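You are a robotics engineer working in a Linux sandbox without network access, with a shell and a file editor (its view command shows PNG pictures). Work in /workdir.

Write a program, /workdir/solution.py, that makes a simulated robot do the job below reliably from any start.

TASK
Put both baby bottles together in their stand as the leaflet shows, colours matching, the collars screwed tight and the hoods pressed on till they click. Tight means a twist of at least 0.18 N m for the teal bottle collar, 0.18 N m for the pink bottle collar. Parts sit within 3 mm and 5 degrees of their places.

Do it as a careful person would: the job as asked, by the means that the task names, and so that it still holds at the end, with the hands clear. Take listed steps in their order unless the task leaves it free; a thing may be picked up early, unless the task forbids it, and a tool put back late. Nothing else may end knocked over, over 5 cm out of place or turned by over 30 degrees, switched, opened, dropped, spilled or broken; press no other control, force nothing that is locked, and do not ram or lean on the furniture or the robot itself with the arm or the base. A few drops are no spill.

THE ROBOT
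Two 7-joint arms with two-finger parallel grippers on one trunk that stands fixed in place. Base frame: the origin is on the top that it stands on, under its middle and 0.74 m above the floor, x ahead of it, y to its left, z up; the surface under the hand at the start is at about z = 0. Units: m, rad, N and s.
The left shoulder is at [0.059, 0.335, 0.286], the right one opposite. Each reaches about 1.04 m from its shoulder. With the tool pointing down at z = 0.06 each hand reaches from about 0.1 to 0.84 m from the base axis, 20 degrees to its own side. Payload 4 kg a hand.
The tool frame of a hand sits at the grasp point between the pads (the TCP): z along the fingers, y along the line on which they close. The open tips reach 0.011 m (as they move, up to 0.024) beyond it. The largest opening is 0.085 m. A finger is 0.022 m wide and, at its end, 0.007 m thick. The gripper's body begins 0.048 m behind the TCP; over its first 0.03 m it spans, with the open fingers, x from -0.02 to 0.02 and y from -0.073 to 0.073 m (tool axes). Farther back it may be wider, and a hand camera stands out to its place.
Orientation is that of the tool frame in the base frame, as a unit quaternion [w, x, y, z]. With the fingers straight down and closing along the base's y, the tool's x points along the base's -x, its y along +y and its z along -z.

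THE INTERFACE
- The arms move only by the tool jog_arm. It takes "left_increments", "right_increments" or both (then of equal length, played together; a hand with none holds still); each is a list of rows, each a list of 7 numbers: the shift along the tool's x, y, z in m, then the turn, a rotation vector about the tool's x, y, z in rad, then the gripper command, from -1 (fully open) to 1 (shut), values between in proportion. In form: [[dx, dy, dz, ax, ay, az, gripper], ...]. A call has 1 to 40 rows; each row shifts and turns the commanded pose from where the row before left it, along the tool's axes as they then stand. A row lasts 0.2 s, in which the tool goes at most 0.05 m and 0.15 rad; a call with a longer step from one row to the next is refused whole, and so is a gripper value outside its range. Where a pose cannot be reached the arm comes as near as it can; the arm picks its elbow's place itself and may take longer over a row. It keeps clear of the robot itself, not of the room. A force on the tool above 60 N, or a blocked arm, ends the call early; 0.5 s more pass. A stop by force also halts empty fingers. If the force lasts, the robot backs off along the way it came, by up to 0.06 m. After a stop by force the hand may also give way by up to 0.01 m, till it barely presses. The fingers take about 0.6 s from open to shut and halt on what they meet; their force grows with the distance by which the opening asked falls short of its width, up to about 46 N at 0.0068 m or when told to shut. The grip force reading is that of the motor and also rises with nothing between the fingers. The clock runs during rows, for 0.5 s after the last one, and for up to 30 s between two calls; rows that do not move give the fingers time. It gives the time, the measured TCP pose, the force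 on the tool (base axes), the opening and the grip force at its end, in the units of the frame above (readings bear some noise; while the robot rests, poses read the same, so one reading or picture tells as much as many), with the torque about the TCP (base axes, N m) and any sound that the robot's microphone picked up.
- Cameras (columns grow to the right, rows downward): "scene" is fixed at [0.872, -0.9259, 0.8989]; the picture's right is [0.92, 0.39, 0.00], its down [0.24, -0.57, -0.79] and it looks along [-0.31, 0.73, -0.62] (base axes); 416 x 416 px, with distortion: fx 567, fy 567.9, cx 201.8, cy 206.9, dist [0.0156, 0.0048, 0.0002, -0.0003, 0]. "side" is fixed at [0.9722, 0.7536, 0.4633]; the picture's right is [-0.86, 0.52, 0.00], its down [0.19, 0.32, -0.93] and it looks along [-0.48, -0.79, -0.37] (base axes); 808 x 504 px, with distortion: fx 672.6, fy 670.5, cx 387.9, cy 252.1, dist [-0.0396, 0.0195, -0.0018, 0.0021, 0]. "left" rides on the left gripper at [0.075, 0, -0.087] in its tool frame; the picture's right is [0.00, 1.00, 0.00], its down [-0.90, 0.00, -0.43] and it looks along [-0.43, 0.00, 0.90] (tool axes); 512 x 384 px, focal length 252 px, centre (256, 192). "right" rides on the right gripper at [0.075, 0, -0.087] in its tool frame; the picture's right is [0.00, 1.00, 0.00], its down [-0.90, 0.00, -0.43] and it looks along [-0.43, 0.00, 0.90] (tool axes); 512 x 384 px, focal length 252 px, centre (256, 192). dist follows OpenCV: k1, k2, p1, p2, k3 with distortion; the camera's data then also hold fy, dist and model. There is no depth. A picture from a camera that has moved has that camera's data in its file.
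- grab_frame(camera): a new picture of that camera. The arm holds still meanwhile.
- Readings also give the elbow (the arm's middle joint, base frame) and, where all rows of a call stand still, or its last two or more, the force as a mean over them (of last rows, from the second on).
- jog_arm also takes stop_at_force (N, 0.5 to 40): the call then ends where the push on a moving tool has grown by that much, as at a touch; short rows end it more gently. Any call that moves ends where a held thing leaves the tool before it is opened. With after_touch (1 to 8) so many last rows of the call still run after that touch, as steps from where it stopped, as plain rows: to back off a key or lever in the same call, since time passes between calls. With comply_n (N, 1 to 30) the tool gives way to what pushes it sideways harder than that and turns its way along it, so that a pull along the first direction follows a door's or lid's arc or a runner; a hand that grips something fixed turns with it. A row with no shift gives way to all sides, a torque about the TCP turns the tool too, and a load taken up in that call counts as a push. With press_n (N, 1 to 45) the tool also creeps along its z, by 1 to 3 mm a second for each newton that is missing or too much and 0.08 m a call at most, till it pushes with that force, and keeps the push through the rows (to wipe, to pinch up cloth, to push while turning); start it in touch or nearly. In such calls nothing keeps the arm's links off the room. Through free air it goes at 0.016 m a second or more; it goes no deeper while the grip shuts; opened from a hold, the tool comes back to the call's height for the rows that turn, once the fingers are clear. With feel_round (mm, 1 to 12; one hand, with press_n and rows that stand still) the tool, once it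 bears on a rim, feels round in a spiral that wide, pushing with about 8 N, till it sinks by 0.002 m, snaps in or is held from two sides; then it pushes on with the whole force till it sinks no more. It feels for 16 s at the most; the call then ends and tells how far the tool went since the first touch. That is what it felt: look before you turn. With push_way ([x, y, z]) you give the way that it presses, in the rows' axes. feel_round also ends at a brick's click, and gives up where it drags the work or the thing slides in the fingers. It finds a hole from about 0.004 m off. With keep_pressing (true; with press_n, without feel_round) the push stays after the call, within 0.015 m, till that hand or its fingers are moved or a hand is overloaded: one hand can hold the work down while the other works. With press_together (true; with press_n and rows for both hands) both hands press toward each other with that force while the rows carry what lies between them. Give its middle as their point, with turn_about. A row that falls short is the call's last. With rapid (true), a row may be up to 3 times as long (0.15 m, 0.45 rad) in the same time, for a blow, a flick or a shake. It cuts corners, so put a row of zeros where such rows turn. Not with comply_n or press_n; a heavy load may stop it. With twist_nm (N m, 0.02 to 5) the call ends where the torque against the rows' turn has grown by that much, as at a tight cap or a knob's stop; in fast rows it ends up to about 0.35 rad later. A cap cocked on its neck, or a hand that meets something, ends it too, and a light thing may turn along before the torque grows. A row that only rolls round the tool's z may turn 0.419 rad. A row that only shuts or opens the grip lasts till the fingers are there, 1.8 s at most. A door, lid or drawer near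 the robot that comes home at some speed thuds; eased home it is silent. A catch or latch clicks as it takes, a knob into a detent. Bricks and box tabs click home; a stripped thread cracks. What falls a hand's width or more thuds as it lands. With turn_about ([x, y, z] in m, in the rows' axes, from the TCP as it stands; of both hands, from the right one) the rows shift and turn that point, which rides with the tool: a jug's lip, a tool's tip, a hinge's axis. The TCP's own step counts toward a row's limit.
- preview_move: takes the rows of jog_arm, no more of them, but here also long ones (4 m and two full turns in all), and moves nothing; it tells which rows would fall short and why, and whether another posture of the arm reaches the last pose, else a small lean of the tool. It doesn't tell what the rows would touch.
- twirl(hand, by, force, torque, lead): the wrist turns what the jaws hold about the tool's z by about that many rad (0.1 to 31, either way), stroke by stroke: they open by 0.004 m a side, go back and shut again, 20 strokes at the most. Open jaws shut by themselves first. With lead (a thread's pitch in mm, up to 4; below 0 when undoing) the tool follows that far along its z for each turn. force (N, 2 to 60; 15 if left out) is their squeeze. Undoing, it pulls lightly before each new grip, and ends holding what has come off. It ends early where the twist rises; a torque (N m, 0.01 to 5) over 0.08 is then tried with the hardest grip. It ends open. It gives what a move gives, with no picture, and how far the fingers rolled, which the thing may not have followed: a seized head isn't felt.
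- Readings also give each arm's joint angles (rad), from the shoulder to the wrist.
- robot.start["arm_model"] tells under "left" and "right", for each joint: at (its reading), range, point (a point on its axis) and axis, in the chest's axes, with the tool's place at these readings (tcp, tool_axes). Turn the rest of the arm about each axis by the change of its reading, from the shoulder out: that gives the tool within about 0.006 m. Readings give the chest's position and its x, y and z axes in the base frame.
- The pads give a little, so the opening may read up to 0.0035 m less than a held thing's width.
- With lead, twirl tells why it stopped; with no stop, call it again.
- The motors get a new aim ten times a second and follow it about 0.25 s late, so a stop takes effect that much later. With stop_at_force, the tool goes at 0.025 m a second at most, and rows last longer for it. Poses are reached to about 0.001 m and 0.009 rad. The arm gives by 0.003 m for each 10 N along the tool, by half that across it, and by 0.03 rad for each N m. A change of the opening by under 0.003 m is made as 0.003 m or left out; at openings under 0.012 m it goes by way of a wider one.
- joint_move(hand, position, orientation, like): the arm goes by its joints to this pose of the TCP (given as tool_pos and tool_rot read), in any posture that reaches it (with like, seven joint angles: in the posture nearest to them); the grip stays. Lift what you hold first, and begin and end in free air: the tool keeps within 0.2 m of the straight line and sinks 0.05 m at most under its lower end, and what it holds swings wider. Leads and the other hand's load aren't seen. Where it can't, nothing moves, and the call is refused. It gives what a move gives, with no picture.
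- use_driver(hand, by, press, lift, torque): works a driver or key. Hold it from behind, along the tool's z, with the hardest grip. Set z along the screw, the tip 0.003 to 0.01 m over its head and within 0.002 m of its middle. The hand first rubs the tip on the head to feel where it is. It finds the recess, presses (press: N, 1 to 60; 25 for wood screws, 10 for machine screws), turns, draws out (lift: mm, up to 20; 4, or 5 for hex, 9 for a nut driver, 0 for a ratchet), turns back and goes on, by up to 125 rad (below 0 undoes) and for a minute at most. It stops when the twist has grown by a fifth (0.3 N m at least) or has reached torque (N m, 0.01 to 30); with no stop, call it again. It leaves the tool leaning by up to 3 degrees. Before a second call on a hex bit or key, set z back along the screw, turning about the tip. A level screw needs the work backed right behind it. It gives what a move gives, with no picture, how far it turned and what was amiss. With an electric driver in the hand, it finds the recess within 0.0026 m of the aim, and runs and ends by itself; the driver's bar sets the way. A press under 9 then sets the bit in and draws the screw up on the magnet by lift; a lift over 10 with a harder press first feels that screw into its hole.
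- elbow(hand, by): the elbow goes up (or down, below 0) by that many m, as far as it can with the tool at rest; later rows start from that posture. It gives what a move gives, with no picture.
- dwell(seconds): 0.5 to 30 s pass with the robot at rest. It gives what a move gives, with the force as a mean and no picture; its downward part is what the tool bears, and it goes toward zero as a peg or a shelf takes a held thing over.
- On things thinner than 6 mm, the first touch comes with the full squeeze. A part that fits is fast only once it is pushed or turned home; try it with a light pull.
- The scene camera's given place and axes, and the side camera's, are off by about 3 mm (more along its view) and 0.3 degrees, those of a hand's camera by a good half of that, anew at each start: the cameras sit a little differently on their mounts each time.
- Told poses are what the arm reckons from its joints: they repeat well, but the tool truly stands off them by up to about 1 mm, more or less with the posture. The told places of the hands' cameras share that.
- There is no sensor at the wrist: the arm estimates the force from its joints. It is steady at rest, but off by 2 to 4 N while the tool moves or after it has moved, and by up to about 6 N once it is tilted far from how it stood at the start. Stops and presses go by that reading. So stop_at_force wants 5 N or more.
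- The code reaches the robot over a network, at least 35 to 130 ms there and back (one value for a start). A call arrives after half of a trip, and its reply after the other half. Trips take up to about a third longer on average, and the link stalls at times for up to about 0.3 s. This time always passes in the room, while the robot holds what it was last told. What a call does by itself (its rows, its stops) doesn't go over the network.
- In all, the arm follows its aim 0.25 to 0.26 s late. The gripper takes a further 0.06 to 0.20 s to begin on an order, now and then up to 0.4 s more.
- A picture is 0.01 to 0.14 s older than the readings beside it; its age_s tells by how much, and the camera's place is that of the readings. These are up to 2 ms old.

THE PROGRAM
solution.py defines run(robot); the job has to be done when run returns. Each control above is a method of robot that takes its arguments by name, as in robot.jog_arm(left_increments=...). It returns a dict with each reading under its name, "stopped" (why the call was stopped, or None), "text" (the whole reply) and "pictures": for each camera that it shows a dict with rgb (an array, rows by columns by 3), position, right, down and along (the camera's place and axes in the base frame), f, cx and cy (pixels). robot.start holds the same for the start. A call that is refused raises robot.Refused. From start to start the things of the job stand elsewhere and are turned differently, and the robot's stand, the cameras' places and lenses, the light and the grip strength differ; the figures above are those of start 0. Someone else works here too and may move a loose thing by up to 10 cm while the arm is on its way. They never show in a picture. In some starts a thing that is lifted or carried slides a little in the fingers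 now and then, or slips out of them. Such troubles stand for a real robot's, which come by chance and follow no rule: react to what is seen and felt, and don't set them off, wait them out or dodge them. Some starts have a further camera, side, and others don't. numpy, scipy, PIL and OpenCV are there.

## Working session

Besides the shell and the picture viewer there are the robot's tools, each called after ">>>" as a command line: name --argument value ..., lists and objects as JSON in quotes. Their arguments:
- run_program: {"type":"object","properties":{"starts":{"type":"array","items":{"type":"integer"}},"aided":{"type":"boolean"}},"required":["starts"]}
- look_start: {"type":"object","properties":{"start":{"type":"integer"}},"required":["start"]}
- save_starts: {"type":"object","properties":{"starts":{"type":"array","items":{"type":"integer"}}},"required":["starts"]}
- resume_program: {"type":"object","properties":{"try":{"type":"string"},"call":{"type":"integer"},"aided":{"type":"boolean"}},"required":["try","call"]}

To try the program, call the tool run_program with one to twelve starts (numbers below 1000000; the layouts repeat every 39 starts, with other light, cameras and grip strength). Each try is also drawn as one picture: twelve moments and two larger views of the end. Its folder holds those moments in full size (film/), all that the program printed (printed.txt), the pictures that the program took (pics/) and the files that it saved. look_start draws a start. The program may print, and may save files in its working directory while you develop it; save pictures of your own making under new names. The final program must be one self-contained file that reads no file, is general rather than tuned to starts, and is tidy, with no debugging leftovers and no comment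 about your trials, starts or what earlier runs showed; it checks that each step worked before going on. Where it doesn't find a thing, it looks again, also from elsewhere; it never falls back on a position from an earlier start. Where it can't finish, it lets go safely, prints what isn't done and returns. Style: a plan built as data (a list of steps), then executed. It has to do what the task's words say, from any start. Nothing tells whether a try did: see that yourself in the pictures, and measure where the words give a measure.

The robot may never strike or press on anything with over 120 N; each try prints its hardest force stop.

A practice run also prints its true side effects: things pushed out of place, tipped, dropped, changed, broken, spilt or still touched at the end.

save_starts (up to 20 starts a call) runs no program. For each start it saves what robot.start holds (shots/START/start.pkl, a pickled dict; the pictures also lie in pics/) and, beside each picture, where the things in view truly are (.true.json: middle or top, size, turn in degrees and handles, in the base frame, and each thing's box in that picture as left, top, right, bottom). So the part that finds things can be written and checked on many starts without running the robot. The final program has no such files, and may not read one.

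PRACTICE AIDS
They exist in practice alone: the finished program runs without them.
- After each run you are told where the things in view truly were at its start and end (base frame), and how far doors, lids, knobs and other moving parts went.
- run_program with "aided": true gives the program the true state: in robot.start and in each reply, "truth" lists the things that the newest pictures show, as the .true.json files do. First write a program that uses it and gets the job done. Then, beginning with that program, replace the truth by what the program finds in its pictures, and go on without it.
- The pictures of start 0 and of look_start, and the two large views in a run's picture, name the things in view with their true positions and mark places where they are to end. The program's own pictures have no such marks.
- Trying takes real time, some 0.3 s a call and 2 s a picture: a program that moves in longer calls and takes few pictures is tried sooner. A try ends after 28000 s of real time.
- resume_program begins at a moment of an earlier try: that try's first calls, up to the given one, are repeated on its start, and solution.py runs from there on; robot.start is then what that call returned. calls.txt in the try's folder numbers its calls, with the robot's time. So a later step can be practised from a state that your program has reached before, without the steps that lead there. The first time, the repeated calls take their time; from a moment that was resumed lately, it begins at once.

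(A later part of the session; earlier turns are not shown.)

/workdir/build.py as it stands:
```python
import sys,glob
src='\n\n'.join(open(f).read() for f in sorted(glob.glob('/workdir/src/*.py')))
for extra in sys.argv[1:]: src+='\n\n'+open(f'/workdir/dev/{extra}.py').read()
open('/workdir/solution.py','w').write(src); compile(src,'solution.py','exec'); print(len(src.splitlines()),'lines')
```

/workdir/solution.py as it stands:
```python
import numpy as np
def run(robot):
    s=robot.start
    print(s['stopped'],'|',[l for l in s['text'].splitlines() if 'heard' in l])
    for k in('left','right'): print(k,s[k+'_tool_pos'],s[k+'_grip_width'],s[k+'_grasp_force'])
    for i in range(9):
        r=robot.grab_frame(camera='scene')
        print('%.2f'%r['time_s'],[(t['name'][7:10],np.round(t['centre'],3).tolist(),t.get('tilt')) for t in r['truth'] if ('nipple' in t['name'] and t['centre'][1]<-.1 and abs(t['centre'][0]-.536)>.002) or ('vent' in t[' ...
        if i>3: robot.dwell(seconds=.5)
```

>>> resume_program --try "035_start3127" --call 112 --aided true

```text
start 3127: the program crashed; ended at 182 s after 1 calls; force stops 0; side effects: pink vent on the floor; picture: runs/037_start3127/film.png
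truly, at the start (base frame, m): bottle stand middle [0.495, -0.182, 0.015], turned -13.0 degrees; teal baby bottle middle [0.424, -0.319, 0.058], turned 76.0 degrees; bottle vent middle [0.433, -0.42, 0.063], turned 91.0 degrees; bottle nipple middle [0.536, -0.455, 0.03], turned 9.0 degrees; pink baby bottle middle [0.591, 0.135, 0.058], turned 86.0 degrees; bottle vent middle [0.417, 0.194, 0.063], turned 87.0 degrees; bottle nipple middle [0.517, 0.236, 0.03], turned -8.0 degrees; teal bottle collar middle [0.603, -0.324, 0.02], turned 132.0 degrees; teal bottle hood middle [0.662, -0.431, 0.031], turned 40.0 degrees; pink bottle collar middle [0.615, 0.044, 0.017], turned -145.0 degrees; pink bottle hood middle [0.599, 0.217, 0.034], turned 11.0 degrees; left bottle parts board middle [0.517, -0.368, 0.041], turned 91.0 degrees; right bottle parts board middle [0.499, 0.14, 0.041], turned 87.0 degrees; baby bottle leaflet middle [0.22, -0.025, 0.133], turned 89.0 degrees; small laundry bin middle [0.345, 0.385, 0.038], turned 90.0 degrees; orange t-shirt middle [0.333, 0.392, 0.033], its own corners (two of the hem, then the upper outer ends) [[0.388, 0.423, 0.006], [0.377, 0.357, 0.006], [0.352, 0.308, 0.008], [0.305, 0.416, 0.005]], the middle of its top edge [0.333, 0.33, 0.031], 21% lying open
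truly, at the end (base frame, m): bottle stand middle [0.495, -0.182, 0.015], turned -13.0 degrees; teal baby bottle middle [0.441, -0.168, 0.056], turned 74.0 degrees; bottle vent middle [0.433, -0.42, 0.063], turned 91.0 degrees; bottle nipple middle [0.536, -0.455, 0.03], turned 9.0 degrees; pink baby bottle middle [0.547, -0.194, 0.056], turned 54.0 degrees; bottle vent middle [0.874, -0.209, -0.581], turned 162.0 degrees; bottle nipple middle [0.517, 0.236, 0.03], turned -8.0 degrees; teal bottle collar middle [0.603, -0.324, 0.02], turned 132.0 degrees; teal bottle hood middle [0.662, -0.431, 0.031], turned 40.0 degrees; pink bottle collar middle [0.615, 0.044, 0.017], turned -145.0 degrees; pink bottle hood middle [0.599, 0.217, 0.034], turned 11.0 degrees; right bottle parts board middle [0.499, 0.14, 0.041], turned 87.0 degrees; left bottle parts board middle [0.517, -0.368, 0.041], turned 91.0 degrees; baby bottle leaflet middle [0.22, -0.025, 0.133], turned 89.0 degrees
stopped in row 14 (left hand): the held thing left the tool; the commanded pose is now the measured one | []
left [0.5671, -0.0453, 0.2384] 0.0115 0.1
right [0.44, -0.4593, 0.34] 0.0831 0.1
Traceback (most recent call last):
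  File "solution.py", line 8, in run
    print('%.2f'%r['time_s'],[(t['name'][7:10],np.round(t['centre'],3).tolist(),t.get('tilt')) for t in r['truth'] if ('nipple' in t['name'] and t['centre'][1]<-.1 and abs(t['centre'][0]-.536)>.002) or ('vent' in t['name'] and abs(t['centre'][2]-.079)>.002 and abs(t['centre'][1]+.42)>.002)])
                 ~^^^^^^^^^^
KeyError: 'time_s'
```

```bash
cd /workdir && python3 build.py && md5sum solution.py tmp/final_a.py && wc -l src/*.py && ls dev
```

```text
2221 lines
3d69b68060730a23bd8c037fa1c7106f  solution.py
3d69b68060730a23bd8c037fa1c7106f  tmp/final_a.py
    93 src/a_geometry.py
    51 src/b_gripper.py
   222 src/c_things.py
   295 src/d_sight.py
   178 src/e_search.py
   247 src/f_arm.py
   100 src/g_scene.py
   413 src/h_planner.py
   243 src/i_eyes.py
   361 src/j_job.py
  2203 total
butter.py
ed.py
ev.sh
fake.py
fall.py
fib.py
finds.py
grip_data.py
held.py
lab.py
margins.py
mounts.py
noway.py
p1.py
replay_survey.py
skew.py
surv.py
survey_data.py
trace.py
two.sh
```

```bash
cd /workdir && cat src/a_geometry.py src/b_gripper.py src/c_things.py src/g_scene.py
```

```text
"""Assemble two baby bottles in their stand: bottles, vents, nipples, collars, hoods.

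Every part is a body of revolution. The hand cameras find it by its colour and fit its
outline, a small planner picks a grasp that is clear of everything else, and each step
of the plan is checked by sight, feel or sound before the next one begins.
"""
import heapq
from collections import Counter
from contextlib import suppress
from dataclasses import dataclass, field, replace
from functools import lru_cache
from itertools import islice, product

import cv2
import numpy as np
from scipy.spatial import cKDTree
from scipy.spatial.distance import cdist
from scipy.spatial.transform import Rotation

UP = np.array([0.0, 0.0, 1.0])
MM = 0.001


# ---------------------------------------------------------------- geometry

def unit(v):
    v = np.asarray(v, float)
    return v / max(np.linalg.norm(v), 1e-12)


def turn(vector):
    """The rotation matrix of a rotation vector."""
    return cv2.Rodrigues(np.asarray(vector, float))[0]


def turn_vector(matrix):
    return Rotation.from_matrix(matrix).as_rotvec()


def angle_between(a, b):
    return float(np.arccos(np.clip(unit(a) @ unit(b), -1, 1)))


def swing(a, b):
    """The rotation vector of the shortest turn from direction a to direction b."""
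    axis = np.cross(a, b)
    if np.linalg.norm(axis) < 1e-9:
        axis = np.cross(a, np.roll(np.abs(a), 1) + [0.1, 0.0, 0.0])
    return unit(axis) * angle_between(a, b)


def frame(position=(0, 0, 0), rotation=np.eye(3)):
    pose = np.eye(4)
    pose[:3, :3], pose[:3, 3] = rotation, position
    return pose


def inverse(pose):
    return frame(-pose[:3, :3].T @ pose[:3, 3], pose[:3, :3].T)


def carry(pose, points):
    """Points given in a frame, expressed in that frame's parent."""
    return np.asarray(points) @ pose[:3, :3].T + pose[:3, 3]


def shifted(pose, shift):
    return frame(pose[:3, 3] + shift, pose[:3, :3])


def backed(pose, distance):
    """A tool pose drawn back along its own fingers."""
    return shifted(pose, -distance * pose[:3, 2])


def standing(foot, axis=UP):
    """The pose of a body of revolution with its foot and axis as given."""
    return frame(foot, turn(swing(UP, unit(axis))))


def tool_pose(position, yaw, lean=(0, 0, 0)):
    """Fingers down, turned by yaw about the vertical, then leant by a rotation vector."""
    return frame(position, turn(lean) @ turn(UP * yaw) @ np.diag([-1.0, 1.0, -1.0]))


def yaw_and_lean(pose):
    lean = swing(-UP, pose[:3, 2])
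    side = turn(-lean) @ pose[:3, 1]
    return float(np.arctan2(-side[0], side[1])), lean


def wrapped(angle):
    return (angle + np.pi) % (2 * np.pi) - np.pi
# ---------------------------------------------------------------- the gripper

FULL_OPENING = 0.085


def reach(width):
    """How far the fingertips stand beyond the TCP at this opening."""
    return np.sqrt(0.0575 ** 2 - (width / 2 - 0.0057) ** 2) - 0.033


def slab(near, far):
    """The corners of a solid between two rectangles, each (x0, x1, y0, y1, z) in mm."""
    return np.array([[(x, y, end[4]) for y in end[2:4] for x in end[:2]]
                     for end in (near, far)]).reshape(8, 3) * MM


def finger_slabs(width):
    """Pads, finger links and palm in the tool's frame."""
    pad, tip = width / 2 / MM, reach(width) / MM
    heel = (-14, 14, pad + 1, pad + 33, tip - 45)
    one = [slab((-11, 11, pad, pad + 9, tip), (-11, 11, pad, pad + 17, tip - 36)),
           slab((-13, 13, pad + 1, pad + 15, tip - 34), heel),
           slab((-19, 19, pad + 1, pad + 33, tip - 42), (-19, 19, 8, 74, -85))]
    palm = slab((-20, 20, -30, 30, -48), (-37, 37, -42, 42, -78))
    return one + [corners * [1, -1, 1] for corners in one] + [palm]


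def wrist_slabs():
    """The gripper's base, the camera and the wrist in the tool's frame."""
    return [slab((-55, 38, -42, 42, -83), (-45, 38, -42, 42, -145)),
            slab((68, 97, -45, 45, -84), (35, 97, -50, 50, -130)),
            slab((-45, 80, -50, 50, -142), (-45, 80, -50, 50, -165)),
            slab((-42, 42, -42, 42, -190), (-45, 45, -45, 45, -310))]


def lattice(corners, spacing):
    """Points that fill a slab."""
    cube = corners.reshape(2, 2, 2, 3)
    for axis in range(3):
        length = np.linalg.norm(np.diff(cube, axis=axis), axis=-1).max()
        weights = np.linspace([1, 0], [0, 1], 2 + int(length / spacing))
        cube = np.moveaxis(np.tensordot(weights, cube, (1, axis)), 0, axis)
    return cube.reshape(-1, 3)


@lru_cache(maxsize=64)
def hand_balls(width):
    """Balls (x, y, z, radius) that cover the hand, more amply the farther from its tips."""
    points = np.vstack([lattice(corners, 0.012) for corners in finger_slabs(width)]
                       + [lattice(corners, 0.03) for corners in wrist_slabs()])
    return np.c_[points, np.minimum(0.002 + 0.08 * (reach(width) - points[:, 2]), 0.012)]
# ---------------------------------------------------------------- the things

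@dataclass(frozen=True)
class Colour:
    """Ranges of tint (pink +, teal -, bare wood 0), of coolness and of brightness."""
    tint: tuple
    cool: tuple
    least_light: float
    leeway: tuple
    woodlike: bool = False


COLOURS = {
    "pink": Colour((0.115, 0.30), (0.01, 0.07), 0.3, (0.035, 0.06)),
    "teal": Colour((-0.50, -0.21), (-0.02, 0.05), 0.2, (0.07, 0.06)),
    "pink trim": Colour((0.09, 0.30), (-0.04, 0.07), 0.4, (0.04, 0.06)),
    "teal trim": Colour((-0.50, -0.10), (-0.08, 0.04), 0.3, (0.05, 0.06)),
    "pale pink": Colour((0.055, 0.07), (0.02, 0.05), 0.7, (0.025, 0.05)),
    "pale teal": Colour((-0.12, -0.10), (0.0, 0.03), 0.7, (0.04, 0.05)),
    "blue": Colour((-0.25, -0.05), (0.18, 0.50), 0.2, (0.08, 0.09)),
    "honey": Colour((-0.05, -0.02), (-0.27, -0.06), 0.4, (0.009, 0.035), woodlike=True),
    "clear": Colour((-0.035, -0.015), (-0.01, 0.03), 0.7, (0.02, 0.035)),
    "paper": Colour((-0.025, -0.005), (-0.02, 0.03), 0.5, (0.02, 0.035)),
    "wood": Colour((-0.012, 0.06), (-0.30, -0.07), 0.3, (0.015, 0.025)),
}

SPOKES = np.array([(np.cos(a), np.sin(a), 0.0) for a in np.arange(36) * np.pi / 18])


def circle(radius, height):
    return (SPOKES * radius + UP * height) * MM


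@dataclass
class Border:
    """A line on a thing's surface where a colour ends, or where a dark hollow begins."""
    points: np.ndarray
    outward: np.ndarray
    facing: np.ndarray
    colour: str
    hollow: bool = False


def band(radius, low, high, colour):
    return [Border(circle(radius, height), way * UP + 0 * SPOKES, SPOKES, colour)
            for height, way in ((low, -1), (high, 1))]


def ring(offset, inner, outer, height, colour):
    return [Border(circle(radius, height) + [offset, 0, 0], way * SPOKES, UP + 0 * SPOKES, colour)
            for radius, way in ((inner, -1), (outer, 1))]


def mouth(radius, height, way, colour):
    return Border(circle(radius, height), -SPOKES, way * UP + 0 * SPOKES, colour, hollow=True)


def sheet(corners, colour):
    """The four borders of a flat sheet whose corners run anticlockwise."""
    facing = unit(np.cross(corners[1] - corners[0], corners[2] - corners[1]))
    ones = np.ones((24, 1))
    return [Border(np.linspace(a, b, 26)[1:-1], ones * unit(np.cross(b - a, facing)),
                   ones * facing, colour) for a, b in zip(corners, np.roll(corners, -1, 0))]


# Each part is a stack of convex solids, given by (radius, height) pairs in mm.
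PROFILES = {
    "bottle": [[(22.5, 0), (26, 5), (26, 79), (21, 88)], [(21, 88), (21, 98)]],
    "vent": [[(4.3, 0), (4.3, 60)], [(13, 60), (17, 66.5)], [(20.5, 66), (20.5, 68)],
             [(8.3, 68), (8.3, 81)]],
    "nipple": [[(20.5, 0), (20.5, 3)], [(15.5, 3), (15.5, 12), (14, 18.5), (10.5, 23.5), (6, 27)],
               [(5, 27), (6.2, 37), (5.3, 40), (3.7, 42)]],
    "collar": [[(26.2, 0), (27.3, 3), (27.3, 15)], [(23.5, 15), (23.5, 21)]],
    "hood": [[(27.5, 0), (26.3, 34), (24.5, 41), (20.5, 46.5), (12, 49.5), (3, 50)]],
}
BULK_HEIGHTS = {"bottle": 0.046, "vent": 0.065, "nipple": 0.013, "collar": 0.01, "hood": 0.024}
HUES = ("pink", "teal")
SOFT_KINDS = ("vent", "nipple", "hood")
HOLE_OFFSET = {"pink": 0.055, "teal": -0.055}
STAND_SIZE, STAND_CORNER = np.array([0.2, 0.088, 0.03]), 0.015
BOARD_TOP, HOLDER_TOP, VENT_IN_HOLDER = 0.009, 0.082, 0.022
LEAFLET_FACE = np.array([(0.0965, -0.21, 0.005), (0.0965, 0.21, 0.005),
                         (-0.0535, 0.21, 0.265), (-0.0535, -0.21, 0.265)])


STATES = ("lost", "loose", "held", "set", "seated", "fastened")


@dataclass(eq=False)
class Thing:
    """Something that is looked for; a part's pose has its origin at the foot, z up its axis.

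    Its state is one of STATES; a part that is set has yet to be seen to be seated.
    """
    kind: str
    hue: str = ""
    colour: str = ""
    borders: list = field(default_factory=list)
    pose: np.ndarray = None
    state: str = "lost"

    def __post_init__(self):
        self.name = f"{self.hue} {self.kind}".strip()
        self.profile = [np.array(solid) * MM for solid in PROFILES.get(self.kind, [])]
        self.height = max((solid[-1, 1] for solid in self.profile), default=0.0)
        self.radius = max((solid[:, 0].max() for solid in self.profile), default=0.0)
        self.squash(1.0)

    def squash(self, factor):
        """Narrow it along its own y, as the pads do to a soft part."""
        self.solids = [np.vstack([circle(r, z) for r, z in solid]) * [1, factor, 1]
                       for solid in PROFILES.get(self.kind, [])]

    def middle_at(self, pose):
        return carry(pose, UP * self.height / 2)

    def bulk_at(self, pose):
        return carry(pose, UP * BULK_HEIGHTS.get(self.kind, 0.0))

    def is_mistaken_for(self, other, pose):
        """Whether a pose puts it just where another thing of its kind is known to be."""
        apart = np.linalg.norm(self.bulk_at(pose) - other.bulk_at(other.pose))
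        return other is not self and other.kind == self.kind and apart < max(self.radius, 0.02)

    @property
    def middle(self):
        return self.middle_at(self.pose)

    def has_reached(self, state):
        return STATES.index(self.state) >= STATES.index(state)

    def lowest_at(self, pose):
        return carry(pose, np.vstack(self.solids))[:, 2].min()

    def is_holstered(self, pose):
        """Whether this is a vent that stands, which it only does with its tube in something."""
        return self.kind == "vent" and self.state != "held" and pose[2, 2] > 0.9

    def shown(self, pose, points):
        """Which of its points aren't sunk in a holder, a bottle or the stand."""
        if self.is_holstered(pose):
            return (points - pose[:3, 3]) @ pose[:3, 2] > 0.0655
        return points[:, 2] > (STAND_SIZE[2] if self.has_reached("set") else -1)

    def gap(self, points):
        """Roughly how far points are from it; below zero inside."""
        x, y, z = np.moveaxis(carry(inverse(self.pose), points), -1, 0)
        if self.kind == "stand":
            length, width, _ = STAND_SIZE / 2 - STAND_CORNER
            sideways = box_gap(np.abs(x) - length, np.abs(y) - width) - STAND_CORNER
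            return box_gap(sideways, z - STAND_SIZE[2])
        if self.kind == "leaflet":
            (front, side, low), (back, _, top) = LEAFLET_FACE[1:3]
            normal = unit([top - low, front - back])
            face = (x - front) * normal[0] + (z - low) * normal[1]
            return box_gap(np.maximum.reduce([face, z - top, -front - x]), np.abs(y) - side)
        radius = np.hypot(x, y)
        return np.min([box_gap(radius - np.interp(z, solid[:, 1], solid[:, 0]),
                               np.maximum(solid[0, 1] - z, z - solid[-1, 1]))
                       for solid in self.profile], axis=0)


def box_gap(*excesses):
    outside = np.sqrt(sum(np.maximum(excess, 0) ** 2 for excess in excesses))
    return outside + np.minimum(np.maximum.reduce(excesses), 0)


def make_stand():
    rings = [ring(HOLE_OFFSET[hue], 27.5, 33, 30, f"{hue} trim") for hue in HUES]
    return Thing("stand", borders=rings[0] + rings[1])


def make_leaflet():
    return Thing("leaflet", borders=sheet(LEAFLET_FACE, "paper"))


def make_part(kind, hue):
    colour = {"bottle": "clear", "vent": "blue", "nipple": "honey", "collar": hue,
              "hood": f"pale {hue}"}[kind]
    borders = {"bottle": band(26, 64.5, 76.5, f"{hue} trim"),
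               "collar": [mouth(15.4, 21, 1, colour), mouth(21.4, 0, -1, colour)],
               "hood": [mouth(24, 0, -1, colour)]}.get(kind, [])
    return Thing(kind, hue, colour, borders)


@dataclass(frozen=True)
class Grip:
    """How a part is held from above: its width there, and heights for the fingertips.

    Squeezes are tried in turn till it is held. Waists are (height, width) pairs where it
    can be taken from any side, to be handed over.
    """
    width: float
    tips: tuple
    squeezes: tuple
    waists: tuple


@dataclass(frozen=True)
class Seat:
    """Heights of a part's foot: in place, clear over its stack, and highest to let it go."""
    home: float
    clear: float
    release: float


GRIPS = {
    "bottle": Grip(0.052, (0.052, 0.062, 0.040), (0.02,),
                   ((0.028, 0.052), (0.012, 0.052), (0.045, 0.052), (0.065, 0.052))),
    "vent": Grip(0.018, (0.070,), (0.0055, 0.009), ((0.061, 0.041), (0.04, 0.0086))),
    "nipple": Grip(0.032, (0.005,), (0.0065, 0.011, 0.015), ((0.002, 0.041),)),
    "collar": Grip(0.055, (0.004, 0.007), (0.02,), ((0.007, 0.055),)),
    "hood": Grip(0.054, (0.017, 0.010), (0.008, 0.014), ((0.012, 0.054), (0.026, 0.053))),
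}
SEATS = {
    "bottle": Seat(0.007, 0.045, 0.012),
    "vent": Seat(0.039, 0.120, 0.047),
    "nipple": Seat(0.107, 0.135, 0.119),
    "collar": Seat(0.100, 0.162, 0.1065),
    "hood": Seat(0.109, 0.162, 0.117),
}
TIGHT_COLLAR = 0.094
# ---------------------------------------------------------------- the scene

FAR = 0.05
CLUTTER_TOP = 0.1
ROBOT_POSTS = [(0.0, 0.0, 0.04, 0.3), (0.06, 0.33, 0.05, 0.25), (0.06, -0.33, 0.05, 0.25)]


class Scene:
    """Where everything on the table is believed to be."""

    def __init__(self):
        self.leaflet, self.stand = make_leaflet(), make_stand()
        self.parts = {(kind, hue): make_part(kind, hue) for kind in PROFILES for hue in HUES}
        self.holders, self.bumps, self.ghosts = {}, [], []
        self.clutter = None

    def located(self):
        """The parts that stand or lie at a known place."""
        return [part for part in self.parts.values() if part.state not in ("lost", "held")]

    def stack(self, hue):
        return [part for part in self.located() if part.hue == hue and part.has_reached("set")]

    def place_of(self, part):
        """The pose that a part has when it sits in the stand."""
        tight = part.kind == "collar" and part.state == "fastened"
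        height = TIGHT_COLLAR if tight else SEATS[part.kind].home
        return standing(carry(self.stand.pose, [HOLE_OFFSET[part.hue], 0, height]))

    def is_on_neck(self, part):
        """Whether this is a collar so nearly in place that lifting it might lift the bottle."""
        off = np.linalg.norm(part.middle - part.middle_at(self.place_of(part)))
        return part.kind == "collar" and off < 0.02 and part.pose[2, 2] > 0.85

    def free_place(self, part, near):
        """A place near a given pose where a part can stand; a vent only stands in a holder."""
        if part in self.holders:
            return standing((*self.holders[part][:2], VENT_IN_HOLDER))
        steps = np.vstack([np.zeros(3)] + [SPOKES[::3] * far for far in (0.02, 0.04, 0.07)])
        spots = part.middle_at(near) * [1, 1, 0] + UP * 0.02 + steps
        room = np.minimum(self.gap(spots), self.clutter_gap(spots))
        return standing(spots[np.minimum(room, part.radius + 0.015).argmax()] * [1, 1, 0])

    def put(self, thing, pose):
        """Take note of where a loose thing is, and of what goes with it."""
        thing.pose, thing.state = pose, "loose"
        if thing is self.stand:
            for part in self.located():
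                if part.has_reached("set"):
                    part.pose = self.place_of(part)
        elif thing.is_holstered(pose) and abs(pose[2, 3] - VENT_IN_HOLDER) < 0.005:
            self.holders[thing] = (*pose[:2, 3], 0.029, HOLDER_TOP)

    def sort_twins(self):
        """Vents and nipples are alike; each goes with the hue whose parts are nearer."""
        for kind in ("vent", "nipple"):
            twins = [self.parts[kind, hue] for hue in HUES]
            lean = [np.mean([np.linalg.norm(part.middle - twin.middle) * HOLE_OFFSET[part.hue]
                             for part in self.located() if part.kind not in ("vent", "nipple")])
                    if twin.pose is not None else 0 for twin in twins]
            if lean[0] > lean[1]:
                twins[0].pose, twins[1].pose = twins[1].pose, twins[0].pose
                twins[0].state, twins[1].state = twins[1].state, twins[0].state

    def map_clutter(self, views):
        """Take for clutter whatever isn't wood at a hand's height, and isn't a known thing."""
        for view, part in product(views, self.located()):
            view.hide(part.solids, part.pose)
        for view in views:
            view.hide([LEAFLET_FACE], self.leaflet.pose)
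        volume = Volume(views, top=0.07)
        filled = (volume.share("wood")[-1] < 0.15) & (volume.seen[-1] > 1.5)
        filled &= self.gap(volume.cells[-1]) > 0.02
        filled = cv2.morphologyEx(np.uint8(filled), cv2.MORPH_OPEN, np.ones((3, 3), np.uint8))
        self.clutter = volume.low, CELL * cv2.distanceTransform(1 - filled, cv2.DIST_L2, 5)

    def clutter_gap(self, points):
        if self.clutter is None:
            return points[..., 2] - CLUTTER_TOP
        low, distances = self.clutter
        sideways = sample(distances, ((points[..., :2] - low) / CELL)[..., ::-1])
        return box_gap(sideways - CELL, points[..., 2] - CLUTTER_TOP)

    def hazard(self, point):
        """From 0 to 1, how near to the stand or the leaflet a part would fall from a point."""
        below = point * [1, 1, 0] + UP * 0.02
        return max(1 - min(self.stand.gap(below), self.leaflet.gap(below)) / 0.07, 0)

    def gap(self, points, without=None):
        """How far points are from all that is known to be on the table, up to FAR."""
        gaps = np.where(points[..., 2] > 0.001, FAR, -FAR)
        for x, y, radius, top in ROBOT_POSTS + self.bumps + list(self.holders.values()):
            sideways = np.hypot(points[..., 0] - x, points[..., 1] - y) - radius
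            gaps = np.minimum(gaps, np.maximum(sideways, points[..., 2] - top))
        for thing in [self.leaflet, self.stand] + self.located():
            if thing is not without and thing.pose is not None:
                extent = thing.height / 2 + thing.radius if thing.solids else 0.32
                near = np.square(points - thing.middle).sum(axis=-1) < (extent + FAR) ** 2
                gaps[near] = np.minimum(gaps[near], thing.gap(points[near]))
        return gaps
```

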